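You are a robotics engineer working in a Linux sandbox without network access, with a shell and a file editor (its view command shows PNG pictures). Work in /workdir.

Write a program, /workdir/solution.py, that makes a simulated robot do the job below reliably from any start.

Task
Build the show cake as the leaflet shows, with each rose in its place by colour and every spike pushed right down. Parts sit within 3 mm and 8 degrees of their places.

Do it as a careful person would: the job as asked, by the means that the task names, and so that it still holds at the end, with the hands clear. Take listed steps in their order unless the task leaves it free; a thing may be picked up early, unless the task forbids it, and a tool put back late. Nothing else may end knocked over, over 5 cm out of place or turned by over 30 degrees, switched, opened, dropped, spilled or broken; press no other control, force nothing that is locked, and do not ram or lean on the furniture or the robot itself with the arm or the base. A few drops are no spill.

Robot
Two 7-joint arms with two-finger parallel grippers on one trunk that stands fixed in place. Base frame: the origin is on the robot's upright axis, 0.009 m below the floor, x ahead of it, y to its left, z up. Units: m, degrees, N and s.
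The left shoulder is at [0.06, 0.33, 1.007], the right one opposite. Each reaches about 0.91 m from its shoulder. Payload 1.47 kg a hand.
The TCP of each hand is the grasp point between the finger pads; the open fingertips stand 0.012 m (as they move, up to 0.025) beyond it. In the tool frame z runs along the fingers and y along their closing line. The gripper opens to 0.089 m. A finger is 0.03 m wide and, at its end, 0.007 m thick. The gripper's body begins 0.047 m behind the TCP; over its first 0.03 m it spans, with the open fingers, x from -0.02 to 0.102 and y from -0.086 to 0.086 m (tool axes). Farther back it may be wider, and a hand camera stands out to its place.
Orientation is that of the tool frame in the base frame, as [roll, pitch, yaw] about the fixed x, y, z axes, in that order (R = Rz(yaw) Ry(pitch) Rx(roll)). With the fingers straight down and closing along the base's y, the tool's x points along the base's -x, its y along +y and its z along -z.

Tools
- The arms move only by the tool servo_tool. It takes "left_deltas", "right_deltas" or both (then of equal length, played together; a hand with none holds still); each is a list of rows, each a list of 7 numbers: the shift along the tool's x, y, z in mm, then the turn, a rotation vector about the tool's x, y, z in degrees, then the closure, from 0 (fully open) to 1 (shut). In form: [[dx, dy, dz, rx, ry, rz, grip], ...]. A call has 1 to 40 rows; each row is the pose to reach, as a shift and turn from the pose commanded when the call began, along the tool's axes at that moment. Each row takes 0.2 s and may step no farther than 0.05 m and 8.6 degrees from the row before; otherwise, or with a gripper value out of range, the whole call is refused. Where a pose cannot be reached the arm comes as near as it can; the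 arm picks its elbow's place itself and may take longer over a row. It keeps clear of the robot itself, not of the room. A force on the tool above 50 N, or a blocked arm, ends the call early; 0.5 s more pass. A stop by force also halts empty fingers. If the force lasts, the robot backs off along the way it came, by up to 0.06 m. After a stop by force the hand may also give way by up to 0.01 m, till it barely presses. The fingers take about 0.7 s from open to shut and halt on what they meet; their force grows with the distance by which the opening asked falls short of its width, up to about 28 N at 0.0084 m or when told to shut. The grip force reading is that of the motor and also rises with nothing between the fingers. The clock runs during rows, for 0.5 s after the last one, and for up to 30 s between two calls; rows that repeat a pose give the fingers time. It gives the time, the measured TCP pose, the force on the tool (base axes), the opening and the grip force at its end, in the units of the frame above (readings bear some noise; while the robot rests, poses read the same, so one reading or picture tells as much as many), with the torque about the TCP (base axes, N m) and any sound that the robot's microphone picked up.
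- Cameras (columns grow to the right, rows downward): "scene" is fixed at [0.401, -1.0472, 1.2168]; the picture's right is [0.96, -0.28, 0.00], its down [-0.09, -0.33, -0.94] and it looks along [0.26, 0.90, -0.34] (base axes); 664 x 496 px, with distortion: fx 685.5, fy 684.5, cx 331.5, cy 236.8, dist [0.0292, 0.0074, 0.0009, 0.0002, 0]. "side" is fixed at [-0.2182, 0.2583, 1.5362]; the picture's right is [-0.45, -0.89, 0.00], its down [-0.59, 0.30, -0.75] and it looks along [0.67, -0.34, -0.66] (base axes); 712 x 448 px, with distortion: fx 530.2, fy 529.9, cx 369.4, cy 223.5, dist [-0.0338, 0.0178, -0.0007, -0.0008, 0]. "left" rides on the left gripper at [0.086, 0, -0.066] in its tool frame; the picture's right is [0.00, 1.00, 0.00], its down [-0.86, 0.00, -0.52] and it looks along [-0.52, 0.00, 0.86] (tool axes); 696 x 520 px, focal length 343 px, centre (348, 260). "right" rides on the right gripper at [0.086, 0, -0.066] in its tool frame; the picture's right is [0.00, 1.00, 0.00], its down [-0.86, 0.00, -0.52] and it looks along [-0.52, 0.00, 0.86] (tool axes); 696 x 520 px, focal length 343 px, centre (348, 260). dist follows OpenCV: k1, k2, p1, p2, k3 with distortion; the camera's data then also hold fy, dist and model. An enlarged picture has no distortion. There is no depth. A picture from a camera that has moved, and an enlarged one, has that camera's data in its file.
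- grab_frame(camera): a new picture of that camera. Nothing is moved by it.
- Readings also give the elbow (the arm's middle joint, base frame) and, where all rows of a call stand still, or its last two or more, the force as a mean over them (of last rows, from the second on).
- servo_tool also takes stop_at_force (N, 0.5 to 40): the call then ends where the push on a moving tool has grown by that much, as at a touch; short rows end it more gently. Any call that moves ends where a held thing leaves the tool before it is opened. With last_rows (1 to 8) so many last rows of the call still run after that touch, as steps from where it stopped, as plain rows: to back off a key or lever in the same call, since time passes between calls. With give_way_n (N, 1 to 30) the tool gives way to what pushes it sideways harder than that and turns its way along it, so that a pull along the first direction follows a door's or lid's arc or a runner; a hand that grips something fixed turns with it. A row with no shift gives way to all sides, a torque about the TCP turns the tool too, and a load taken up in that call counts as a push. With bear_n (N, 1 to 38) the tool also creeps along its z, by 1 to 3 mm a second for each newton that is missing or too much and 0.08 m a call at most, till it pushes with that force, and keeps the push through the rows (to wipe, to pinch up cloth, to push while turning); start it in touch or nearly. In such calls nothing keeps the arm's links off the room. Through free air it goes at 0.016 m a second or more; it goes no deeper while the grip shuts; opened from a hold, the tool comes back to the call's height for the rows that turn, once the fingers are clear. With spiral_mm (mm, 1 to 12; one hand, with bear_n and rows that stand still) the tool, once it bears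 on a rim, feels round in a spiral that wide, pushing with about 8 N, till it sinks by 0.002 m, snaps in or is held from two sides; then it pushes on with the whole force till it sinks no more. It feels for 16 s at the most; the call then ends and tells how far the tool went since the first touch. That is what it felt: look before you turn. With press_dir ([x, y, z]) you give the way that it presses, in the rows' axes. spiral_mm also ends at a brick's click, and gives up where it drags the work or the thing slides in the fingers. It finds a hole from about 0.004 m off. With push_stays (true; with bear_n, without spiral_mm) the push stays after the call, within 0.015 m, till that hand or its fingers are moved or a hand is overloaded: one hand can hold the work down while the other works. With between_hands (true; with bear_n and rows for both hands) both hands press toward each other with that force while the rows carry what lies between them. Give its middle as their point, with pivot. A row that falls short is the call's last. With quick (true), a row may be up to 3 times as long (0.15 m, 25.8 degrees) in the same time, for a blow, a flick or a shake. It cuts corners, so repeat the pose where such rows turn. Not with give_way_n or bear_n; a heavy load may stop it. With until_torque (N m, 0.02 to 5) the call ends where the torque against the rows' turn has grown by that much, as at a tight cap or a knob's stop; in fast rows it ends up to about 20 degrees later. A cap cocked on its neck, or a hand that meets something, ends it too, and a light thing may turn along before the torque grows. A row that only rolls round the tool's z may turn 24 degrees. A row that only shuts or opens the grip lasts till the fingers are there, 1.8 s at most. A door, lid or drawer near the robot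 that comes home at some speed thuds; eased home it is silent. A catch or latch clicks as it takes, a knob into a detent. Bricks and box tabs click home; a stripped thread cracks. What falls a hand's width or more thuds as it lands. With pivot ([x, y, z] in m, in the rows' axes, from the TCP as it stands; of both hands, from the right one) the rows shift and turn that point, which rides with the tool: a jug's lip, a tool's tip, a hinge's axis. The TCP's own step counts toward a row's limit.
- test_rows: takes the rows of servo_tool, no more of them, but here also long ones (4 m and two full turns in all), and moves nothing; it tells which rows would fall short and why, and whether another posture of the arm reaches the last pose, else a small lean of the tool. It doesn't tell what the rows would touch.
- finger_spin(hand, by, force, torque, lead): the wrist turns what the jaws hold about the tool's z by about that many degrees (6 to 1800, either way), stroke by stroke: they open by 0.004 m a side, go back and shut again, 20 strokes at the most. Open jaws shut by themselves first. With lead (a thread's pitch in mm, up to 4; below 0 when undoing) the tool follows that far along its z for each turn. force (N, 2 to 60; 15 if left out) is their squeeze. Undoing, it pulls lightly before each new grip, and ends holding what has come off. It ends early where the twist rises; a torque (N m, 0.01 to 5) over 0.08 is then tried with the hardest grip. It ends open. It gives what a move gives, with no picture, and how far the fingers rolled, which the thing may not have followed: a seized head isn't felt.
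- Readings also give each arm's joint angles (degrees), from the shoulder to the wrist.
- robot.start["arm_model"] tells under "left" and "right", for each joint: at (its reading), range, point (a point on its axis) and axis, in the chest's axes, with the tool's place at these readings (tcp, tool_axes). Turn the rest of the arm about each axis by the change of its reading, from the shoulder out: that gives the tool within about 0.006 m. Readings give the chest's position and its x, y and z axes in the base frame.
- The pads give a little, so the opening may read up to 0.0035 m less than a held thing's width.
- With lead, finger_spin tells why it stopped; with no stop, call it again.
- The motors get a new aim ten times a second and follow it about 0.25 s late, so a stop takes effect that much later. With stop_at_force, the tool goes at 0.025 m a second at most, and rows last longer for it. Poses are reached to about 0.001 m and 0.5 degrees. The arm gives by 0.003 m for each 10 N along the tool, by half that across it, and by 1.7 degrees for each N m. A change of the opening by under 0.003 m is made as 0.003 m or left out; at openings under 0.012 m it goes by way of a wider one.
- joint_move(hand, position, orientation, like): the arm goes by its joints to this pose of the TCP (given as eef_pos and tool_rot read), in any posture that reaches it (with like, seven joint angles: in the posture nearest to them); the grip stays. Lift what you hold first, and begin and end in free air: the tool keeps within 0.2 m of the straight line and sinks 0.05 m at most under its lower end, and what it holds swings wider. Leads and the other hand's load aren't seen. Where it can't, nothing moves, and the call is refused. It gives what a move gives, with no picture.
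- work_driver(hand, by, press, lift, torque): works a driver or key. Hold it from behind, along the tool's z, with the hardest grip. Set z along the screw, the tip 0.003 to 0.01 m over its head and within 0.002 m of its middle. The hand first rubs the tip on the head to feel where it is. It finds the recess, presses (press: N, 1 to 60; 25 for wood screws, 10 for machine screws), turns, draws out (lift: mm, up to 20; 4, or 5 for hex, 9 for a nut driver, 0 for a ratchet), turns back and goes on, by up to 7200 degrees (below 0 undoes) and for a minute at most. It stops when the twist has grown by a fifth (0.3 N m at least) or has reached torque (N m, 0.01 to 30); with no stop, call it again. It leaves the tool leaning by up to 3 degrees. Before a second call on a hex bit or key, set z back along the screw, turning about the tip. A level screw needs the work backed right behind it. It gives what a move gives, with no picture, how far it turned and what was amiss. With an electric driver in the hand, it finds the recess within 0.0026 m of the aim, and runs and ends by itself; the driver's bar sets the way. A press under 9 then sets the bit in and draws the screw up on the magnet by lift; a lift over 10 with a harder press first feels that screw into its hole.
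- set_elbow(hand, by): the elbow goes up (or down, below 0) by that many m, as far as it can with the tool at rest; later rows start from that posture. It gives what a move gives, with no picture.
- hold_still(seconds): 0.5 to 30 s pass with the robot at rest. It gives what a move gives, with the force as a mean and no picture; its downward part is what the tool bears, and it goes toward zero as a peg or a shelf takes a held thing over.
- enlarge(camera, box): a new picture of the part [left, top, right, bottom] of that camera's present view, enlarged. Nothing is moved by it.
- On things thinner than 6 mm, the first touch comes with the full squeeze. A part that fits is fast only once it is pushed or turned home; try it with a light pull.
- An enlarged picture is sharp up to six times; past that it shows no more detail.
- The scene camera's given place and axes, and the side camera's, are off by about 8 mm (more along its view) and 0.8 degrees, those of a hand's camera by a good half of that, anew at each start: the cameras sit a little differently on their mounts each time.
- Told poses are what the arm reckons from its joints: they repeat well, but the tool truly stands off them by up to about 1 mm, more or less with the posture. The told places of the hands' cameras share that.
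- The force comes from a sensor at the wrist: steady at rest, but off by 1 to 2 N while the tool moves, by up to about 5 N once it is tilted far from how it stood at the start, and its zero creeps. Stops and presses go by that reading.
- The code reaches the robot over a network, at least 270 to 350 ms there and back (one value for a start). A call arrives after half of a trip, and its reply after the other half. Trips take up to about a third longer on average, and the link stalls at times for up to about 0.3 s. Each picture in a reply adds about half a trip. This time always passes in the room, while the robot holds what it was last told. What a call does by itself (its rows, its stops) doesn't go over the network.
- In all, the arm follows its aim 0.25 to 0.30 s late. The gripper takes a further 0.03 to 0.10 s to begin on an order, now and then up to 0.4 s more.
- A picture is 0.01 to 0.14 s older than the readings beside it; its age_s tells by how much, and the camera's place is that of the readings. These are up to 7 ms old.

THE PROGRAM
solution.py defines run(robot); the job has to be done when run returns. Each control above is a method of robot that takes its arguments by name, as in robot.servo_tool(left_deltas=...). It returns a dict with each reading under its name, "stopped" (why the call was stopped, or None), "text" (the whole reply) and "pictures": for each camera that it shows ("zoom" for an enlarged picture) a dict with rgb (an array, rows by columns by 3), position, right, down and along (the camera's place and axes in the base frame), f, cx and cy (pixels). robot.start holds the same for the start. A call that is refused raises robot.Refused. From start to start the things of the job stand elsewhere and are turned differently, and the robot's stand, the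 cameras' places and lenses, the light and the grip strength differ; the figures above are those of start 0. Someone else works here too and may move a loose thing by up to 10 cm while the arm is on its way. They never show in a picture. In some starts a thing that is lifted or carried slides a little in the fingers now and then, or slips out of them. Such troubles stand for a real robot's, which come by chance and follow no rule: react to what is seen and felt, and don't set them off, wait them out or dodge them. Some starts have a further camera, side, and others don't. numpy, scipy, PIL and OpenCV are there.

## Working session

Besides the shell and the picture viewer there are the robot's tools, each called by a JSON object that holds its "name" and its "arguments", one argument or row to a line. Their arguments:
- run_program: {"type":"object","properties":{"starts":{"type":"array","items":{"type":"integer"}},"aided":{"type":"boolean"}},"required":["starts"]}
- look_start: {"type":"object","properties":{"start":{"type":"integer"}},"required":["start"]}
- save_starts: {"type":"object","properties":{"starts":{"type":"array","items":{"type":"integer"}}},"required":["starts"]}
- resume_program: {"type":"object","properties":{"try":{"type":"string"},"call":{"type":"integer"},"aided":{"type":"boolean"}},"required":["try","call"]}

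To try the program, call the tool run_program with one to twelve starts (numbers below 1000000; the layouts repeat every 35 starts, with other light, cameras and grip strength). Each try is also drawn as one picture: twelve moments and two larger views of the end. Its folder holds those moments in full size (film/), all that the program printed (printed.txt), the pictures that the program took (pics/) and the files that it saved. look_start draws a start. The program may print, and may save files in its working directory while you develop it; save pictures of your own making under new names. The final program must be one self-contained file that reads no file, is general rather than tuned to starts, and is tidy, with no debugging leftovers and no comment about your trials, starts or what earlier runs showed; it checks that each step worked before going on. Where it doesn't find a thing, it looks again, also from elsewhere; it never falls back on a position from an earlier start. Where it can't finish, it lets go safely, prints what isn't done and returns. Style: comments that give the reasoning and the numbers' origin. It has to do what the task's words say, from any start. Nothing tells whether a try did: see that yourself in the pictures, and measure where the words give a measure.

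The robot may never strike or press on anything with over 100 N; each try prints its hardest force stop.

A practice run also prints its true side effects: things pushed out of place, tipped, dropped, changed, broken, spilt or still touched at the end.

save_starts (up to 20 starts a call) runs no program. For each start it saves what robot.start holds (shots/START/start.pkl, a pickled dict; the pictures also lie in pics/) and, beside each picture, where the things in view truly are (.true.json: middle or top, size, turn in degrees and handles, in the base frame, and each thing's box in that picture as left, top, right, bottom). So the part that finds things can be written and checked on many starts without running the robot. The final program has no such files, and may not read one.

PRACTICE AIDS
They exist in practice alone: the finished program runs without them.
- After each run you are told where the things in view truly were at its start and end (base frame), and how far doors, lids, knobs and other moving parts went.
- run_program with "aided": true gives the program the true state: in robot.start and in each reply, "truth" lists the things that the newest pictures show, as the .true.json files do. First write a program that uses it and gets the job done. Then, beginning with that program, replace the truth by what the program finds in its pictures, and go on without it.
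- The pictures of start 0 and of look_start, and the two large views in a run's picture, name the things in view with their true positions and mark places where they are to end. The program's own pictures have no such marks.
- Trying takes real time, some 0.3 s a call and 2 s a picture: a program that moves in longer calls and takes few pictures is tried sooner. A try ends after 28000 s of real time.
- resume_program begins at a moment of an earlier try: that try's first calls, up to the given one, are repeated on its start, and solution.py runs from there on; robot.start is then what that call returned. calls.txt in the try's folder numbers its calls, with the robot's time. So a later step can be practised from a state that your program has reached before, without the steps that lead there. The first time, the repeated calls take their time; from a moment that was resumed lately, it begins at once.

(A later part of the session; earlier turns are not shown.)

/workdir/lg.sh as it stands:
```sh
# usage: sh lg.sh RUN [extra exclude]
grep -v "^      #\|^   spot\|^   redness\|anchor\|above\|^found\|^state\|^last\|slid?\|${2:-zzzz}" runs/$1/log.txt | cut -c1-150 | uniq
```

{"name": "run_program", "arguments": {
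  "starts": [1094,1103,1124,1136,1173,107,114,120,122,143]
}}

```text
start 1094: the program ran to its end; ended at 1540 s after 723 calls; force stops 0; side effects: none; picture: runs/029_start1094/film.png
truly, at the start (base frame, m): large cake tier middle [0.579, 0.021, 0.778], turned -85.0 degrees; cake pillar middle [0.661, 0.403, 0.79], turned -98.0 degrees; cake pillar middle [0.653, 0.351, 0.79], turned -98.0 degrees; cake pillar middle [0.646, 0.3, 0.79], turned -98.0 degrees; cake pillar middle [0.638, 0.248, 0.79], turned -98.0 degrees; pink rose middle [0.443, -0.299, 0.744], turned 66.0 degrees; red rose middle [0.391, -0.133, 0.754], turned -8.0 degrees; yellow rose middle [0.504, -0.517, 0.744], turned -170.0 degrees; red rose middle [0.557, -0.328, 0.768], turned 119.0 degrees; pink rose middle [0.559, -0.265, 0.768], turned -171.0 degrees; small cake tier middle [0.446, 0.322, 0.781], turned -134.0 degrees; cake candle middle [0.618, -0.22, 0.792], turned -91.0 degrees; cake candle middle [0.617, -0.272, 0.792], turned -91.0 degrees; cake candle middle [0.616, -0.324, 0.792], turned -91.0 degrees; cake candle middle [0.615, -0.376, 0.792], turned -91.0 degrees; heart topper middle [0.668, 0.455, 0.785], turned -98.0 degrees
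truly, at the end (base frame, m): large cake tier middle [0.579, 0.021, 0.778], turned -85.0 degrees; cake pillar middle [0.526, 0.066, 0.847], turned -101.0 degrees; cake pillar middle [0.534, -0.031, 0.847], turned -103.0 degrees; cake pillar middle [0.623, 0.075, 0.847], turned -102.0 degrees; cake pillar middle [0.632, -0.023, 0.847], turned -83.0 degrees; pink rose middle [0.518, 0.109, 0.824], turned -164.0 degrees; red rose middle [0.482, 0.066, 0.824], turned 81.0 degrees; yellow rose middle [0.472, 0.012, 0.824], turned -158.0 degrees; red rose middle [0.491, -0.04, 0.824], turned 123.0 degrees; pink rose middle [0.534, -0.075, 0.824], turned -136.0 degrees; small cake tier middle [0.579, 0.022, 0.935], turned -175.0 degrees; cake candle middle [0.615, 0.026, 0.98], turned 82.0 degrees; cake candle middle [0.542, 0.019, 0.98], turned -18.0 degrees; cake candle middle [0.581, -0.015, 0.98], turned 105.0 degrees; cake candle middle [0.575, 0.059, 0.98], turned -176.0 degrees; heart topper middle [0.579, 0.022, 1.0], turned -82.0 degrees
The cake is built.

start 1103: the program ran to its end; ended at 1411 s after 657 calls; force stops 0; side effects: none; picture: runs/029_start1103/film.png
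truly, at the start (base frame, m): large cake tier middle [0.53, -0.047, 0.765], turned -161.0 degrees; cake pillar middle [0.675, 0.345, 0.776], turned -49.0 degrees; cake pillar middle [0.706, 0.31, 0.776], turned -49.0 degrees; cake pillar middle [0.737, 0.274, 0.776], turned -49.0 degrees; cake pillar middle [0.768, 0.239, 0.776], turned -49.0 degrees; pink rose middle [0.489, -0.333, 0.744], turned 148.0 degrees; red rose middle [0.503, -0.266, 0.744], turned 156.0 degrees; yellow rose middle [0.54, -0.427, 0.744], turned 94.0 degrees; red rose middle [0.749, -0.336, 0.756], turned 158.0 degrees; pink rose middle [0.714, -0.291, 0.756], turned -132.0 degrees; small cake tier middle [0.499, 0.27, 0.768], turned 109.0 degrees; cake candle middle [0.729, -0.225, 0.778], turned -52.0 degrees; cake candle middle [0.758, -0.262, 0.778], turned -52.0 degrees; cake candle middle [0.788, -0.299, 0.778], turned -52.0 degrees; cake candle middle [0.817, -0.336, 0.778], turned -52.0 degrees; heart topper middle [0.644, 0.381, 0.771], turned -49.0 degrees
truly, at the end (base frame, m): large cake tier middle [0.53, -0.047, 0.765], turned -161.0 degrees; cake pillar middle [0.474, -0.019, 0.827], turned -126.0 degrees; cake pillar middle [0.557, 0.009, 0.827], turned -67.0 degrees; cake pillar middle [0.503, -0.102, 0.827], turned -90.0 degrees; cake pillar middle [0.586, -0.074, 0.827], turned -79.0 degrees; pink rose middle [0.593, 0.026, 0.807], turned -144.0 degrees; red rose middle [0.548, 0.048, 0.807], turned -147.0 degrees; yellow rose middle [0.498, 0.044, 0.807], turned -162.0 degrees; red rose middle [0.457, 0.016, 0.807], turned -149.0 degrees; pink rose middle [0.436, -0.029, 0.807], turned -50.0 degrees; small cake tier middle [0.531, -0.046, 0.906], turned 109.0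 degrees; cake candle middle [0.542, -0.078, 0.947], turned -83.0 degrees; cake candle middle [0.563, -0.035, 0.947], turned 108.0 degrees; cake candle middle [0.52, -0.014, 0.947], turned 29.0 degrees; cake candle middle [0.499, -0.057, 0.949], turned 128.0 degrees; heart topper middle [0.531, -0.046, 0.966], turned -158.0 degrees
The cake is built.

start 1124: the program ran to its end; ended at 1326 s after 642 calls; force stops 0; side effects: none; picture: runs/029_start1124/film.png
truly, at the start (base frame, m): large cake tier middle [0.532, 0.005, 0.779], turned 11.0 degrees; cake pillar middle [0.696, 0.383, 0.791], turned -74.0 degrees; cake pillar middle [0.71, 0.335, 0.791], turned -74.0 degrees; cake pillar middle [0.724, 0.287, 0.791], turned -74.0 degrees; cake pillar middle [0.738, 0.239, 0.791], turned -74.0 degrees; pink rose middle [0.435, -0.34, 0.756], turned -59.0 degrees; red rose middle [0.429, -0.268, 0.756], turned 114.0 degrees; yellow rose middle [0.528, -0.466, 0.756], turned -120.0 degrees; red rose middle [0.601, -0.523, 0.75], turned -155.0 degrees; pink rose middle [0.563, -0.265, 0.769], turned -166.0 degrees; small cake tier middle [0.5, 0.331, 0.782], turned -9.0 degrees; cake candle middle [0.615, -0.216, 0.792], turned -86.0 degrees; cake candle middle [0.619, -0.266, 0.792], turned -86.0 degrees; cake candle middle [0.623, -0.315, 0.792], turned -86.0 degrees; cake candle middle [0.627, -0.365, 0.792], turned -86.0 degrees; heart topper middle [0.682, 0.431, 0.786], turned -74.0 degrees
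truly, at the end (base frame, m): large cake tier middle [0.531, 0.005, 0.779], turned 11.0 degrees; cake pillar middle [0.477, 0.041, 0.845], turned -152.0 degrees; cake pillar middle [0.495, -0.05, 0.845], turned -152.0 degrees; cake pillar middle [0.568, 0.06, 0.845], turned -81.0 degrees; cake pillar middle [0.586, -0.031, 0.845], turned -82.0 degrees; pink rose middle [0.628, -0.027, 0.823], turned -63.0 degrees; red rose middle [0.599, -0.071, 0.823], turned 136.0 degrees; yellow rose middle [0.551, -0.095, 0.823], turned -87.0 degrees; red rose middle [0.499, -0.092, 0.823], turned 177.0 degrees; pink rose middle [0.455, -0.063, 0.823], turned -113.0 degrees; small cake tier middle [0.531, 0.004, 0.928], turned -78.0 degrees; cake candle middle [0.566, 0.011, 0.972], turned 126.0 degrees; cake candle middle [0.524, 0.039, 0.972], turned -3.0 degrees; cake candle middle [0.538, -0.031, 0.972], turned 7.0 degrees; cake candle middle [0.496, -0.003, 0.972], turned -73.0 degrees; heart topper middle [0.532, 0.004, 0.991], turned -168.0 degrees
The cake is built.

start 1136: the program ran to its end; ended at 1410 s after 644 calls; force stops 0; side effects: none; picture: runs/029_start1136/film.png
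truly, at the start (base frame, m): large cake tier middle [0.566, -0.013, 0.768], turned -101.0 degrees; cake pillar middle [0.663, 0.301, 0.779], turned -83.0 degrees; cake pillar middle [0.669, 0.254, 0.779], turned -83.0 degrees; cake pillar middle [0.674, 0.208, 0.779], turned -83.0 degrees; cake pillar middle [0.68, 0.161, 0.779], turned -83.0 degrees; pink rose middle [0.353, -0.275, 0.746], turned -143.0 degrees; red rose middle [0.337, -0.203, 0.746], turned -30.0 degrees; yellow rose middle [0.351, -0.371, 0.746], turned 119.0 degrees; red rose middle [0.508, -0.399, 0.759], turned 124.0 degrees; pink rose middle [0.514, -0.215, 0.746], turned 127.0 degrees; small cake tier middle [0.486, 0.328, 0.77], turned -48.0 degrees; cake candle middle [0.553, -0.297, 0.78], turned -86.0 degrees; cake candle middle [0.556, -0.344, 0.78], turned -86.0 degrees; cake candle middle [0.56, -0.391, 0.78], turned -86.0 degrees; cake candle middle [0.563, -0.437, 0.78], turned -86.0 degrees; heart topper middle [0.658, 0.347, 0.774], turned -83.0 degrees
truly, at the end (base frame, m): large cake tier middle [0.567, -0.013, 0.768], turned -102.0 degrees; cake pillar middle [0.515, -0.047, 0.829], turned -155.0 degrees; cake pillar middle [0.618, 0.021, 0.829], turned -125.0 degrees; cake pillar middle [0.6, -0.065, 0.829], turned -125.0 degrees; cake pillar middle [0.532, 0.039, 0.829], turned -115.0 degrees; pink rose middle [0.503, -0.085, 0.809], turned -107.0 degrees; red rose middle [0.495, 0.05, 0.809], turned 32.0 degrees; yellow rose middle [0.473, 0.006, 0.809], turned -152.0 degrees; red rose middle [0.476, -0.044, 0.809], turned 144.0 degrees; pink rose middle [0.536, 0.078, 0.809], turned 135.0 degrees; small cake tier middle [0.566, -0.012, 0.908], turned -102.0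 degrees; cake candle middle [0.599, -0.018, 0.949], turned -18.0 degrees; cake candle middle [0.573, 0.021, 0.949], turned -7.0 degrees; cake candle middle [0.56, -0.044, 0.949], turned -178.0 degrees; cake candle middle [0.534, -0.005, 0.949], turned 1.0 degrees; heart topper middle [0.566, -0.012, 0.967], turned -102.0 degrees
Setback: the small tier stands proud.
The cake is built.

start 1173: the program ran to its end; ended at 1365 s after 630 calls; force stops 0; side effects: none; picture: runs/029_start1173/film.png
truly, at the start (base frame, m): large cake tier middle [0.53, -0.047, 0.765], turned -161.0 degrees; cake pillar middle [0.675, 0.345, 0.776], turned -49.0 degrees; cake pillar middle [0.706, 0.31, 0.776], turned -49.0 degrees; cake pillar middle [0.737, 0.274, 0.776], turned -49.0 degrees; cake pillar middle [0.768, 0.239, 0.776], turned -49.0 degrees; pink rose middle [0.489, -0.333, 0.744], turned 148.0 degrees; red rose middle [0.503, -0.266, 0.744], turned 156.0 degrees; yellow rose middle [0.54, -0.427, 0.744], turned 94.0 degrees; red rose middle [0.749, -0.336, 0.756], turned 158.0 degrees; pink rose middle [0.714, -0.291, 0.756], turned -132.0 degrees; small cake tier middle [0.499, 0.27, 0.768], turned 109.0 degrees; cake candle middle [0.729, -0.225, 0.778], turned -52.0 degrees; cake candle middle [0.758, -0.262, 0.778], turned -52.0 degrees; cake candle middle [0.788, -0.299, 0.778], turned -52.0 degrees; cake candle middle [0.817, -0.336, 0.778], turned -52.0 degrees; heart topper middle [0.644, 0.381, 0.771], turned -49.0 degrees
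truly, at the end (base frame, m): large cake tier middle [0.53, -0.047, 0.765], turned -161.0 degrees; cake pillar middle [0.474, -0.02, 0.827], turned -129.0 degrees; cake pillar middle [0.503, -0.103, 0.827], turned -89.0 degrees; cake pillar middle [0.557, 0.009, 0.827], turned -49.0 degrees; cake pillar middle [0.586, -0.074, 0.827], turned -79.0 degrees; pink rose middle [0.592, 0.027, 0.807], turned -123.0 degrees; red rose middle [0.548, 0.048, 0.807], turned -135.0 degrees; yellow rose middle [0.498, 0.044, 0.807], turned 97.0 degrees; red rose middle [0.457, 0.016, 0.807], turned -150.0 degrees; pink rose middle [0.435, -0.029, 0.807], turned -141.0 degrees; small cake tier middle [0.531, -0.048, 0.906], turned 109.0 degrees; cake candle middle [0.562, -0.037, 0.948], turned -162.0 degrees; cake candle middle [0.542, -0.079, 0.947], turned -102.0 degrees; cake candle middle [0.519, -0.016, 0.947], turned 30.0 degrees; cake candle middle [0.499, -0.059, 0.947], turned 128.0 degrees; heart topper middle [0.531, -0.047, 0.966], turned -160.0 degrees
The cake is built.

start 107: the program ran to its end; ended at 1305 s after 631 calls; force stops 0; side effects: none; picture: runs/029_start107/film.png
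truly, at the start (base frame, m): large cake tier middle [0.582, -0.184, 0.777], turned -88.0 degrees; cake pillar middle [0.665, 0.189, 0.788], turned -70.0 degrees; cake pillar middle [0.682, 0.143, 0.788], turned -70.0 degrees; cake pillar middle [0.698, 0.098, 0.788], turned -70.0 degrees; cake pillar middle [0.714, 0.052, 0.788], turned -70.0 degrees; pink rose middle [0.387, -0.495, 0.767], turned -75.0 degrees; red rose middle [0.317, -0.43, 0.745], turned 161.0 degrees; yellow rose middle [0.402, -0.551, 0.767], turned 65.0 degrees; red rose middle [0.645, -0.473, 0.745], turned 38.0 degrees; pink rose middle [0.432, -0.453, 0.767], turned -155.0 degrees; small cake tier middle [0.5, 0.159, 0.779], turned 81.0 degrees; cake candle middle [0.473, -0.397, 0.789], turned -75.0 degrees; cake candle middle [0.486, -0.444, 0.789], turned -75.0 degrees; cake candle middle [0.498, -0.491, 0.789], turned -75.0 degrees; cake candle middle [0.51, -0.538, 0.789], turned -75.0 degrees; heart topper middle [0.649, 0.234, 0.783], turned -70.0 degrees
truly, at the end (base frame, m): large cake tier middle [0.582, -0.184, 0.777], turned -88.0 degrees; cake pillar middle [0.535, -0.14, 0.84], turned -119.0 degrees; cake pillar middle [0.626, -0.138, 0.84], turned -87.0 degrees; cake pillar middle [0.628, -0.228, 0.84], turned -87.0 degrees; cake pillar middle [0.538, -0.23, 0.84], turned -97.0 degrees; pink rose middle [0.53, -0.1, 0.819], turned -72.0 degrees; red rose middle [0.495, -0.137, 0.819], turned -55.0 degrees; yellow rose middle [0.483, -0.187, 0.819], turned 68.0 degrees; red rose middle [0.498, -0.236, 0.819], turned 88.0 degrees; pink rose middle [0.535, -0.271, 0.819], turned -113.0 degrees; small cake tier middle [0.582, -0.183, 0.921], turned 91.0 degrees;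 cake candle middle [0.617, -0.183, 0.963], turned -115.0 degrees; cake candle middle [0.581, -0.149, 0.963], turned -5.0 degrees; cake candle middle [0.583, -0.218, 0.963], turned -144.0 degrees; cake candle middle [0.547, -0.184, 0.965], turned -103.0 degrees; heart topper middle [0.582, -0.183, 0.982], turned 92.0 degrees
The cake is built.

start 114: the program ran to its end; ended at 1404 s after 663 calls; force stops 0; side effects: none; picture: runs/029_start114/film.png
truly, at the start (base frame, m): large cake tier middle [0.579, 0.021, 0.778], turned -85.0 degrees; cake pillar middle [0.661, 0.403, 0.79], turned -98.0 degrees; cake pillar middle [0.653, 0.351, 0.79], turned -98.0 degrees; cake pillar middle [0.646, 0.3, 0.79], turned -98.0 degrees; cake pillar middle [0.638, 0.248, 0.79], turned -98.0 degrees; pink rose middle [0.443, -0.299, 0.744], turned 66.0 degrees; red rose middle [0.391, -0.133, 0.754], turned -8.0 degrees; yellow rose middle [0.505, -0.517, 0.744], turned -170.0 degrees; red rose middle [0.557, -0.328, 0.768], turned 119.0 degrees; pink rose middle [0.559, -0.265, 0.768], turned -171.0 degrees; small cake tier middle [0.446, 0.322, 0.781], turned -134.0 degrees; cake candle middle [0.618, -0.22, 0.792], turned -91.0 degrees; cake candle middle [0.617, -0.272, 0.792], turned -91.0 degrees; cake candle middle [0.616, -0.324, 0.792], turned -91.0 degrees; cake candle middle [0.615, -0.376, 0.792], turned -91.0 degrees; heart topper middle [0.668, 0.455, 0.785], turned -98.0 degrees
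truly, at the end (base frame, m): large cake tier middle [0.579, 0.021, 0.778], turned -85.0 degrees; cake pillar middle [0.527, 0.066, 0.847], turned -103.0 degrees; cake pillar middle [0.535, -0.032, 0.847], turned -103.0 degrees; cake pillar middle [0.624, 0.074, 0.847], turned -102.0 degrees; cake pillar middle [0.632, -0.023, 0.847], turned -82.0 degrees; pink rose middle [0.518, 0.109, 0.824], turned -160.0 degrees; red rose middle [0.482, 0.066, 0.824], turned 180.0 degrees; yellow rose middle [0.473, 0.012, 0.824], turned -156.0 degrees; red rose middle [0.492, -0.04, 0.824], turned 121.0 degrees; pink rose middle [0.534, -0.076, 0.824], turned -136.0 degrees; small cake tier middle [0.58, 0.021, 0.935], turned -175.0 degrees; cake candle middle [0.583, -0.016, 0.98], turned 154.0 degrees; cake candle middle [0.577, 0.058, 0.981], turned -129.0 degrees; cake candle middle [0.617, 0.025, 0.98], turned 94.0 degrees; cake candle middle [0.543, 0.019, 0.98], turned -115.0 degrees; heart topper middle [0.581, 0.021, 1.0], turned -84.0 degrees
The cake is built.

start 120: the program ran to its end; ended at 1550 s after 715 calls; force stops 0; side effects: none; picture: runs/029_start120/film.png
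truly, at the start (base frame, m): large cake tier middle [0.548, -0.055, 0.769], turned -82.0 degrees; cake pillar middle [0.608, 0.341, 0.781], turned -55.0 degrees; cake pillar middle [0.638, 0.298, 0.781], turned -55.0 degrees; cake pillar middle [0.668, 0.256, 0.781], turned -55.0 degrees; cake pillar middle [0.697, 0.213, 0.781], turned -55.0 degrees; pink rose middle [0.505, -0.389, 0.735], turned 158.0 degrees; red rose middle [0.501, -0.209, 0.739], turned -104.0 degrees; yellow rose middle [0.571, -0.598, 0.745], turned -144.0 degrees; red rose middle [0.666, -0.411, 0.759], turned 99.0 degrees; pink rose middle [0.688, -0.353, 0.759], turned 169.0 degrees; small cake tier middle [0.399, 0.289, 0.772], turned 143.0 degrees; cake candle middle [0.76, -0.331, 0.783], turned -111.0 degrees; cake candle middle [0.741, -0.379, 0.783], turned -111.0 degrees; cake candle middle [0.722, -0.428, 0.783], turned -111.0 degrees; cake candle middle [0.703, -0.476, 0.783], turned -111.0 degrees; heart topper middle [0.579, 0.384, 0.776], turned -55.0 degrees
truly, at the end (base frame, m): large cake tier middle [0.548, -0.055, 0.769], turned -82.0 degrees; cake pillar middle [0.493, -0.013, 0.837], turned -127.0 degrees; cake pillar middle [0.589, 0.001, 0.837], turned -107.0 degrees; cake pillar middle [0.603, -0.095, 0.837], turned 33.0 degrees; cake pillar middle [0.508, -0.109, 0.837], turned -57.0 degrees; pink rose middle [0.483, 0.029, 0.815], turned -168.0 degrees; red rose middle [0.45, -0.015, 0.815], turned -157.0 degrees; yellow rose middle [0.443, -0.069, 0.815], turned 45.0 degrees; red rose middle [0.465, -0.12, 0.815], turned 107.0 degrees; pink rose middle [0.509, -0.153, 0.815], turned -134.0 degrees; small cake tier middle [0.548, -0.054, 0.925], turned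 -171.0 degrees; cake candle middle [0.585, -0.048, 0.97], turned -72.0 degrees; cake candle middle [0.554, -0.09, 0.97], turned -72.0 degrees; cake candle middle [0.543, -0.017, 0.97], turned 58.0 degrees; cake candle middle [0.511, -0.06, 0.97], turned -13.0 degrees; heart topper middle [0.548, -0.054, 0.99], turned -82.0 degrees
Setback: the fingers met something over the red rose.
The cake is built.

start 122: the program ran to its end; ended at 1449 s after 695 calls; force stops 0; side effects: none; picture: runs/029_start122/film.png
truly, at the start (base frame, m): large cake tier middle [0.503, -0.261, 0.765], turned -104.0 degrees; cake pillar middle [0.654, 0.081, 0.777], turned -97.0 degrees; cake pillar middle [0.648, 0.03, 0.777], turned -97.0 degrees; cake pillar middle [0.641, -0.021, 0.777], turned -97.0 degrees; cake pillar middle [0.635, -0.072, 0.777], turned -97.0 degrees; pink rose middle [0.268, -0.587, 0.732], turned -36.0 degrees; red rose middle [0.318, -0.402, 0.731], turned 71.0 degrees; yellow rose middle [0.275, -0.633, 0.731], turned -124.0 degrees; red rose middle [0.455, -0.612, 0.755], turned 130.0 degrees; pink rose middle [0.444, -0.552, 0.755], turned -160.0 degrees; small cake tier middle [0.458, 0.061, 0.768], turned 100.0 degrees; cake candle middle [0.492, -0.496, 0.778], turned -80.0 degrees; cake candle middle [0.501, -0.546, 0.778], turned -80.0 degrees; cake candle middle [0.511, -0.597, 0.778], turned -80.0 degrees; cake candle middle [0.52, -0.647, 0.778], turned -80.0 degrees; heart topper middle [0.66, 0.132, 0.772], turned -97.0 degrees
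truly, at the end (base frame, m): large cake tier middle [0.503, -0.261, 0.765], turned -104.0 degrees; cake pillar middle [0.468, -0.204, 0.832], turned -150.0 degrees; cake pillar middle [0.562, -0.226, 0.832], turned -170.0 degrees; cake pillar middle [0.539, -0.319, 0.832], turned -171.0 degrees; cake pillar middle [0.446, -0.297, 0.832], turned -61.0 degrees; pink rose middle [0.474, -0.161, 0.81], turned 122.0 degrees; red rose middle [0.428, -0.189, 0.81], turned 132.0 degrees; yellow rose middle [0.402, -0.237, 0.81], turned -89.0 degrees; red rose middle [0.403, -0.291, 0.81], turned 138.0 degrees; pink rose middle [0.431, -0.337, 0.81], turned -153.0 degrees; small cake tier middle [0.504, -0.262, 0.919], turned 76.0 degrees; cake candle middle [0.494, -0.298, 0.963], turned 156.0 degrees; cake candle middle [0.54, -0.271, 0.963], turned -84.0 degrees; cake candle middle [0.513, -0.227, 0.963], turned 3.0 degrees; cake candle middle [0.47, -0.254, 0.965], turned 108.0 degrees; heart topper middle [0.504, -0.263, 0.983], turned -104.0 degrees
The cake is built.

start 143: the program ran to its end; ended at 1365 s after 657 calls; force stops 0; side effects: none; picture: runs/029_start143/film.png
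truly, at the start (base frame, m): large cake tier middle [0.559, -0.109, 0.782], turned -100.0 degrees; cake pillar middle [0.68, 0.288, 0.794], turned -94.0 degrees; cake pillar middle [0.676, 0.235, 0.794], turned -94.0 degrees; cake pillar middle [0.672, 0.182, 0.794], turned -94.0 degrees; cake pillar middle [0.669, 0.129, 0.794], turned -94.0 degrees; pink rose middle [0.374, -0.381, 0.758], turned -75.0 degrees; red rose middle [0.399, -0.365, 0.751], turned -81.0 degrees; yellow rose middle [0.484, -0.557, 0.758], turned 101.0 degrees; red rose middle [0.539, -0.465, 0.771], turned 109.0 degrees; pink rose middle [0.55, -0.402, 0.771], turned 179.0 degrees; small cake tier middle [0.5, 0.19, 0.785], turned 42.0 degrees; cake candle middle [0.618, -0.367, 0.796], turned -101.0 degrees; cake candle middle [0.608, -0.419, 0.796], turned -101.0 degrees; cake candle middle [0.598, -0.471, 0.796], turned -101.0 degrees; cake candle middle [0.588, -0.523, 0.796], turned -101.0 degrees; heart topper middle [0.683, 0.34, 0.789], turned -94.0 degrees
truly, at the end (base frame, m): large cake tier middle [0.559, -0.109, 0.782], turned -100.0 degrees; cake pillar middle [0.519, -0.051, 0.852], turned -164.0 degrees; cake pillar middle [0.599, -0.166, 0.852], turned -123.0 degrees; cake pillar middle [0.502, -0.148, 0.852], turned -124.0 degrees; cake pillar middle [0.616, -0.068, 0.852], turned -114.0 degrees; pink rose middle [0.489, -0.192, 0.829], turned -76.0 degrees; red rose middle [0.477, -0.039, 0.829], turned 145.0 degrees; yellow rose middle [0.453, -0.089, 0.829], turned 110.0 degrees; red rose middle [0.458, -0.146, 0.829], turned 119.0 degrees; pink rose middle [0.523, -0.007, 0.829], turned -101.0 degrees; small cake tier middle [0.559, -0.108, 0.941], turned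 80.0 degrees; cake candle middle [0.552, -0.145, 0.987], turned 169.0 degrees; cake candle middle [0.596, -0.114, 0.987], turned -31.0 degrees; cake candle middle [0.521, -0.1, 0.988], turned -31.0 degrees; cake candle middle [0.566, -0.071, 0.987], turned 10.0 degrees; heart topper middle [0.559, -0.108, 1.008], turned -100.0 degrees
The cake is built.
```

```bash
cd /workdir && for s in 1103 107 122; do echo == $s; sh lg.sh 029_start$s | sed -n '/plan candle/,$p' | grep -v "^inspect"; done; echo; sh lg.sh 029_start1136 | sed -n '/plan the small/,/plan the heart/p'; sh lg.sh 029_start120 | grep -B4 -A3 SETBACK
```

```text
== 1103
plan candle 3 right [0.757 -0.263 0.779] tilt0 cost 0.99 beta0 lean0 open 18.71
held @470 candle r:0.67/77 l:0.88/86 [0.9 1.3 3.4] 0.25 0.00
   depth 8.41 of 15.57 [-0.2 0.1] 4 [-0.4 0.0 0.8]
   depth 12.91 of 15.57 [-0.1 0.2] 6 [-1.0 0.0 3.1]
   depth 14.71 of 15.57 [0.3 0.1] 8 [-1.0 -0.8 4.7]
check @490 candle l:0.79/140 l:0.79/106 l:0.77/65 l:0.64/102 [0.7 -0.5 -0.0] 0.18 0.00
plan candle 2 right [0.728 -0.226 0.780] tilt0 cost 0.00 beta0 lean0 open 18.71
held @525 candle r:0.71/80 l:0.42/69 l:0.69/59 l:0.59/78 [1.7 1.2 1.7] 0.44 -0.00
   depth 10.99 of 15.57 [0.0 -0.5] 4 [-0.4 -0.5 -1.6]
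   depth 11.19 of 15.57 [0.2 -0.0] 6 [-1.2 -1.7 3.5]
   depth 15.09 of 15.57 [0.0 0.6] 8 [-1.4 -1.8 4.0]
check @548 candle l:0.44/23 l:0.56/23 l:0.77/88 l:0.68/132 [-0.3 -1.0 -0.1] 0.51 -0.00
plan candle 4 right [0.786 -0.300 0.779] tilt0 cost 0.06 beta-11 lean11 open 18.71
held @574 candle r:0.60/25 l:0.81/81 l:0.72/76 [0.8 -0.3 2.9] 0.24 -0.00
   depth 10.38 of 15.57 [0.5 0.1] 4 [-0.7 0.0 -1.2]
   depth 13.48 of 15.57 [0.5 0.0] 6 [-0.5 -0.7 2.5]
check @587 candle r:0.71/20 l:0.84/139 [-1.1 -2.3 -0.8] 3.36 -0.05
pressed [0.2 -0.4 -3.9]
check @598 candle l:0.76/91 r:0.63/28 [-0.4 0.0 -2.5] 2.21 -0.01
plan candle 1 right [0.815 -0.337 0.779] tilt0 cost 1.82 beta-11 lean11 open 18.71
lost @617 candle r:0.50/93
gone? 0.72 1003.92
held @625 candle l:0.74/107 l:0.90/134 [-0.4 -2.0 0.7] 0.75 0.00
   depth 13.70 of 15.57 [0.6 -0.2] 4 [-0.9 -0.8 2.1]
check @634 candle l:0.79/126 l:0.80/127 [-0.6 -0.3 0.8] 1.42 0.01
lost @646 heart l:0.49/197
lost @654 heart l:0.50/172
check @654 heart r:0.90/144 l:0.91/122 l:0.94/125 l:0.92/111 [-0.0 0.2 -0.8] 1.18 3.83
== 107
plan candle 2 right [0.473 -0.398 0.790] tilt0 cost 0.00 beta0 lean0 open 18.93
held @466 candle r:0.77/80 l:0.65/85 [0.0 0.9 2.1] 0.26 0.00
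   depth 15.64 of 16.00 [0.2 0.1] 4 [-0.4 0.3 2.0]
check @486 candle l:0.83/49 l:0.83/102 l:0.87/127 l:0.53/7 [0.8 -0.4 -0.3] 0.11 -0.00
plan candle 1 right [0.497 -0.491 0.790] tilt0 cost 0.78 beta0 lean0 open 18.93
held @510 candle r:0.73/76 l:0.58/77 [0.4 0.6 1.6] 0.25 0.00
   depth 8.77 of 16.00 [0.4 -0.3] 4 [-0.2 0.2 -0.4]
   depth 12.27 of 16.00 [-0.1 -0.1] 6 [0.1 -0.1 4.3]
   depth 15.57 of 16.00 [0.2 0.2] 8 [-1.1 -1.5 5.6]
check @533 candle l:0.82/50 l:0.87/104 l:0.79/84 l:0.86/82 [-0.2 -0.8 -0.4] 0.32 0.00
plan candle 3 right [0.485 -0.444 0.790] tilt0 cost 0.78 beta0 lean0 open 18.93
held @558 candle r:0.74/78 l:0.78/88 [1.9 -0.9 2.9] 0.45 -0.00
   depth 14.85 of 16.00 [0.3 0.2] 4 [-0.6 0.1 2.8]
check @578 candle l:0.87/100 l:0.84/123 l:0.89/144 l:0.88/123 [0.3 0.9 -0.2] 0.72 -0.00
plan candle 4 right [0.510 -0.537 0.790] tilt0 cost 0.00 beta0 lean0 open 18.93
held @602 candle r:0.16/26 l:0.65/80 l:0.65/74 [0.7 -0.9 2.2] 0.73 0.00
   depth 3.69 of 16.00 [-0.5 -0.1] 4 [-0.3 0.0 -1.1]
   depth 13.99 of 16.00 [-0.2 -0.1] 6 [-0.5 0.1 3.3]
check @620 candle l:0.85/142 l:0.85/112 l:0.88/142 l:0.88/97 [-1.1 0.6 1.6] 0.27 -0.00
check @627 heart r:0.12/152 l:0.57/127 l:0.82/134 l:0.94/165 [0.1 -0.4 0.1] 1.18 0.73
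== 122
plan candle 2 right [0.502 -0.547 0.779] tilt0 cost 0.00 beta0 lean0 open 19.42
held @496 candle r:0.72/52 l:0.09/95 l:0.79/95 [0.3 0.6 1.8] 0.90 0.00
   depth 8.46 of 16.91 [-0.2 -0.2] 4 [-0.4 -0.4 -0.1]
   depth 13.36 of 16.91 [0.8 0.5] 6 [-0.5 -0.6 3.6]
   depth 15.76 of 16.91 [0.3 0.4] 8 [-0.6 -0.2 6.7]
check @518 candle l:0.80/146 l:0.59/10 l:0.76/71 l:0.80/148 [1.0 -0.3 -0.3] 0.91 -0.00
plan candle 1 right [0.493 -0.496 0.779] tilt0 cost 0.62 beta0 lean0 open 19.42
held @548 candle r:0.58/79 l:0.45/99 l:0.87/89 [0.5 -0.5 1.9] 1.25 0.00
   depth 16.06 of 16.91 [0.1 -0.1] 4 [0.0 -0.4 0.9]
check @568 candle l:0.76/147 l:0.71/61 l:0.52/74 l:0.83/113 [-1.3 -0.8 0.4] 0.75 0.00
plan candle 3 right [0.511 -0.597 0.779] tilt0 cost 0.62 beta0 lean0 open 19.42
held @590 candle r:0.68/37 l:0.90/86 [0.1 -0.4 1.0] 0.19 -0.00
   depth 10.57 of 16.91 [0.3 0.4] 4 [-0.8 -0.4 -0.8]
   depth 12.97 of 16.91 [0.6 0.1] 6 [-1.7 -0.3 3.6]
   depth 16.07 of 16.91 [1.0 0.1] 8 [-1.1 0.4 5.1]
check @614 candle l:0.78/126 l:0.86/147 l:0.84/108 l:0.73/155 [0.4 0.6 0.1] 0.39 -0.00
plan candle 4 right [0.520 -0.648 0.779] tilt0 cost 0.00 beta0 lean0 open 19.42
held @636 candle r:0.75/55 l:0.80/95 [-0.9 -1.1 0.7] 0.61 0.00
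   depth 14.66 of 16.91 [0.4 -0.3] 4 [-0.7 -0.6 -0.6]
lost @650 candle l:0.56/129
check @662 candle l:0.83/144 l:0.83/152 l:0.63/108 [0.9 -0.4 1.6] 2.35 0.01
lost @675 heart l:0.52/237
check @683 heart l:0.69/145 l:0.81/155 l:0.87/94 l:0.74/153 l:0.83/115 [-0.4 -0.8 -0.3] 0.97 -0.93

plan the small tier left [0.487 0.329 0.770] tilt0 cost 0.10 beta0 lean0 open 28.10
held @382 small tier l:0.76/349 r:0.52/316 r:0.64/350 [0.3 0.1 0.4] 0.47 0.17
   depth 9.11 of 9.46 [0.5 0.3] 4 [0.0 0.3 -0.2]
lost @393 small tier r:0.24/48
check @395 small tier l:0.83/427 r:0.62/430 [-0.8 -0.6 2.6] 0.83 -0.55
SETBACK the small tier stands proud
inspect @400 small tier r:0.74/440 r:0.68/439 [1.4 0.7 -3.3] 0.83 0.08
check @403 small tier r:0.69/439 l:0.72/443 [0.1 0.0 0.3] 0.09 -0.54
inspect @409 heart l:0.93/167 l:0.94/132 [-0.5 0.6 3.1] 1.33 0.39
plan the heart left [0.657 0.347 0.774] tilt0 cost 0.00 beta0 lean0 open 14.76
   depth 16.18 of 16.81 [-0.1 0.3] 4 [0.0 -0.3 -0.5]
check @158 pink rose r:0.82/94 l:0.75/104 [-0.4 0.1 -0.1] 0.05 -0.00
inspect @167 red rose r:0.83/139 r:0.87/141 [1.4 -0.4 1.9] 90.63 90.06
plan rose 2 (red rose) right [0.502 -0.210 0.740] tilt90 cost 5.44 beta84 lean30 open 36.69
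SETBACK the fingers met something over the red rose
cake 0.86
leaflet [0.694 0.212 0.723] 346 260.69 646.24 44.45
inspect @216 red rose r:0.85/136 r:0.87/139 [0.524 0.017 1.136] 90.27 89.66
```

```bash
cd /workdir && ls runs/029_start107 | grep -v "^[od][0-9]"; cat > t4.py <<'E'
import re,glob,collections,numpy as np
R=collections.defaultdict(list)
for f in sorted(glob.glob('runs/02[389]*/log.txt')):
    k=None;last=None
    for l in open(f):
        if l.startswith('plan') and 'NONE' not in l: k=[w for w in('relay','rose','pillar','tier','heart','candle') if w in l][0];last=None
        if l.startswith('      #'): stop='STOP' in l
        m=re.match(r'   depth (\S+) of (\S+) \[.*?\] (\d+) \[\S+ \S+ (\S+)\]',l)
        if m: d,full,p,fz=map(float,m.groups());last=(full-d,p,stop,full)
        if l.startswith('pressed'): last=None
        m=re.match(r'check .*\[(\S+) (\S+) (\S+)\]',l)
        if m and last: R[k].append((*last,float(m[3])));last=None
for k,r in R.items():
    r=np.array(r);print(k,len(r),'stopped',r[:,2].mean().round(2),'dz pct',np.percentile(r[:,4],[0,5,50,90,97,100]).round(1))
    for a,b in((-9,.3),(.3,.6),(.6,.9),(.9,1.2),(1.2,1.5),(1.5,1.8),(1.8,2.5),(2.5,30)):
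        s=r[(r[:,0]>=a)&(r[:,0]<b)]
        if len(s): print('   short',a,b,len(s),'stopped %d'%s[:,2].sum(),'dz',np.percentile(s[:,4],[0,50,100]).round(1))
E
python3 t4.py
```

```text
calls.txt
film
film.png
log.txt
pics
printed.txt
solution.py
rose 134 stopped 0.03 dz pct [-1.7 -1.2 -0.2  0.4  0.7  5.6]
   short -9 0.3 74 stopped 0 dz [-1.7 -0.2  5.6]
   short 0.3 0.6 16 stopped 0 dz [-1.2 -0.4  0.5]
   short 0.6 0.9 13 stopped 0 dz [-1.3 -0.2  0.9]
   short 0.9 1.2 17 stopped 3 dz [-1.6 -0.1  0.7]
   short 1.2 1.5 8 stopped 1 dz [-0.2  0.1  0.6]
   short 1.5 1.8 2 stopped 0 dz [-1.1 -0.9 -0.7]
   short 1.8 2.5 4 stopped 0 dz [-1.2 -0.8 -0.2]
pillar 108 stopped 0.05 dz pct [-1.1 -0.6  0.1  0.6  1.   1.3]
   short -9 0.3 2 stopped 0 dz [0.3 0.3 0.3]
   short 0.3 0.6 15 stopped 0 dz [-0.6  0.   1. ]
   short 0.6 0.9 44 stopped 1 dz [-1.   0.   0.8]
   short 0.9 1.2 26 stopped 0 dz [-1.1  0.2  1. ]
   short 1.2 1.5 15 stopped 1 dz [-0.3  0.2  1.2]
   short 1.5 1.8 4 stopped 1 dz [0.  0.3 1.3]
   short 1.8 2.5 2 stopped 2 dz [0.3 0.5 0.7]
tier 27 stopped 0.0 dz pct [-3.1 -1.9 -0.2  1.7  2.6  2.7]
   short -9 0.3 8 stopped 0 dz [-3.1 -0.5  2.7]
   short 0.3 0.6 7 stopped 0 dz [-1.7 -0.5  2.6]
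   short 0.6 0.9 7 stopped 0 dz [-0.9 -0.4  1.7]
   short 0.9 1.2 2 stopped 0 dz [0.1 0.2 0.2]
   short 1.2 1.5 2 stopped 0 dz [-0.8 -0.2  0.4]
   short 1.5 1.8 1 stopped 0 dz [1.8 1.8 1.8]
heart 27 stopped 0.04 dz pct [-0.6 -0.5  0.   0.3  0.6  0.8]
   short -9 0.3 4 stopped 0 dz [-0.6 -0.1  0.1]
   short 0.3 0.6 8 stopped 0 dz [-0.6 -0.   0.1]
   short 0.6 0.9 9 stopped 1 dz [-0.4 -0.1  0.5]
   short 0.9 1.2 5 stopped 0 dz [-0.2  0.1  0.3]
   short 1.2 1.5 1 stopped 0 dz [0.8 0.8 0.8]
candle 107 stopped 0.07 dz pct [-1.4 -0.7  0.   0.8  1.6  6.7]
   short -9 0.3 8 stopped 0 dz [-1.1 -0.2  0.2]
   short 0.3 0.6 18 stopped 0 dz [-1.4 -0.2  0.6]
   short 0.6 0.9 31 stopped 2 dz [-1.1  0.   3.7]
   short 0.9 1.2 17 stopped 1 dz [-0.6  0.1  0.9]
   short 1.2 1.5 12 stopped 2 dz [-1.   0.1  0.9]
   short 1.5 1.8 7 stopped 1 dz [-0.3  0.   1. ]
   short 1.8 2.5 14 stopped 2 dz [-0.8  0.8  6.7]
```

```bash
cd /workdir && grep -B5 -A2 "depth 13.99" runs/029_start107/log.txt | cut -c1-170; grep -B4 -A2 "depth 14.66" runs/029_start122/log.txt | cut -c1-170;  grep -B4 -A2 "depth 13.70" runs/029_start1103/log.txt | cut -c1-170; grep -h -B1 "^pressed" runs/0[12]*/log.txt | grep "#" | awk '{print $(NF>12?12:NF), $0}' | cut -c1-130 | sort -rn | head -8
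```

```text
      #604 t1247/1093 r servo [0.546 -0.184 1.009] lean0 w8.0 [-0.4 0.2 -0.3] 
      #605 t1249/1094 r hold_ [0.546 -0.184 1.009] lean0 w8.0 [-0.2 0.2 -0.2] 
      #606 t1251/1100 r servo [0.547 -0.184 1.002] lean0 w8.0 [-0.3 0.0 -1.1] STOP stopped in row 9 (right hand): the force on the tool changed by as muc
   depth 3.69 of 16.00 [-0.5 -0.1] 4 [-0.3 0.0 -1.1]
      #607 t1255/1116 r servo [0.547 -0.184 0.992] lean0 w8.0 [-0.5 0.1 3.3] 
   depth 13.99 of 16.00 [-0.2 -0.1] 6 [-0.5 0.1 3.3]
      #608 t1256/1120 r servo [0.547 -0.183 0.991] lean0 w16.5 [-0.3 0.1 -0.1] 
      #609 t1259/1121 r servo [0.548 -0.183 1.036] lean0 w16.5 [-0.3 0.1 -0.2] 
      #637 t1339/1204 r servo [0.469 -0.253 1.014] lean0 w8.4 [-0.6 -0.6 -0.4] 
      #638 t1340/1205 r servo [0.469 -0.254 1.011] lean1 w8.4 [-0.5 -0.4 -0.4] 
      #639 t1342/1207 r hold_ [0.469 -0.254 1.012] lean0 w8.4 [-0.5 -0.3 -0.4] 
      #640 t1347/1225 r servo [0.470 -0.254 0.995] lean0 w8.4 [-0.7 -0.6 -0.6] STOP stopped in row 20 (right hand): the force on the tool changed by as mu
   depth 14.66 of 16.91 [0.4 -0.3] 4 [-0.7 -0.6 -0.6]
      #641 t1350/1231 r servo [0.470 -0.254 0.995] lean0 w16.4 [-0.5 -0.5 -0.4] 
      #642 t1352/1232 r servo [0.469 -0.254 1.037] lean0 w16.4 [-0.5 -0.4 -0.6] 
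      #626 t1345/1252 r servo [0.514 -0.052 1.008] lean12 w7.7 [-0.8 -0.8 -1.3] 
      #627 t1346/1254 r servo [0.514 -0.053 1.005] lean11 w7.7 [-0.8 -0.7 -1.2] 
      #628 t1348/1256 r hold_ [0.514 -0.053 1.005] lean11 w7.7 [-0.5 -0.5 -1.1] 
      #629 t1353/1269 r servo [0.515 -0.052 0.989] lean12 w7.7 [-0.9 -0.8 2.1] 
   depth 13.70 of 15.57 [0.6 -0.2] 4 [-0.9 -0.8 2.1]
      #630 t1354/1272 r servo [0.514 -0.052 0.987] lean12 w15.0 [-0.6 -0.4 -1.2] 
      #631 t1357/1274 r servo [0.514 -0.053 1.029] lean12 w15.0 [-0.7 -0.4 -1.3] 
2.8]       #657 t1458/1426 r servo [0.445 -0.030 1.050] lean0 w9.9 [-0.8 0.2 2.8] STOP stopped in row 15 (right hand): the force o
2.5]       #572 t1165/1063 l servo [0.567 0.002 1.030] lean0 w0.0 [-0.5 0.8 2.5] STOP stopped in row 19 (left hand): the force on 
2.2]       #715 t1436/1182 r servo [0.614 -0.182 1.026] lean0 w0.0 [0.2 -1.1 2.2] STOP stopped in row 15 (right hand): the force o
2.1]       #629 t1397/1319 l servo [0.535 0.040 1.029] lean0 w0.0 [0.0 -0.2 2.1] STOP stopped in row 18 (left hand): the force on 
1.9]       #560 t1160/1035 r servo [0.523 -0.102 1.022] lean0 w0.0 [0.6 0.6 1.9] STOP stopped in row 14 (right hand): the force on
1.7]       #571 t1222/1171 l servo [0.571 0.111 1.037] lean0 w0.0 [0.2 0.0 1.7] STOP stopped in row 13 (left hand): the force on t
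1.7]       #521 t1103/1060 r servo [0.567 -0.051 1.011] lean0 w0.0 [0.2 -0.5 1.7] STOP stopped in row 16 (right hand): the force o
1.7]       #489 t1035/875 l servo [0.601 0.055 1.029] lean0 w0.0 [-0.7 0.3 1.7] STOP stopped in row 16 (left hand): the force on t
```

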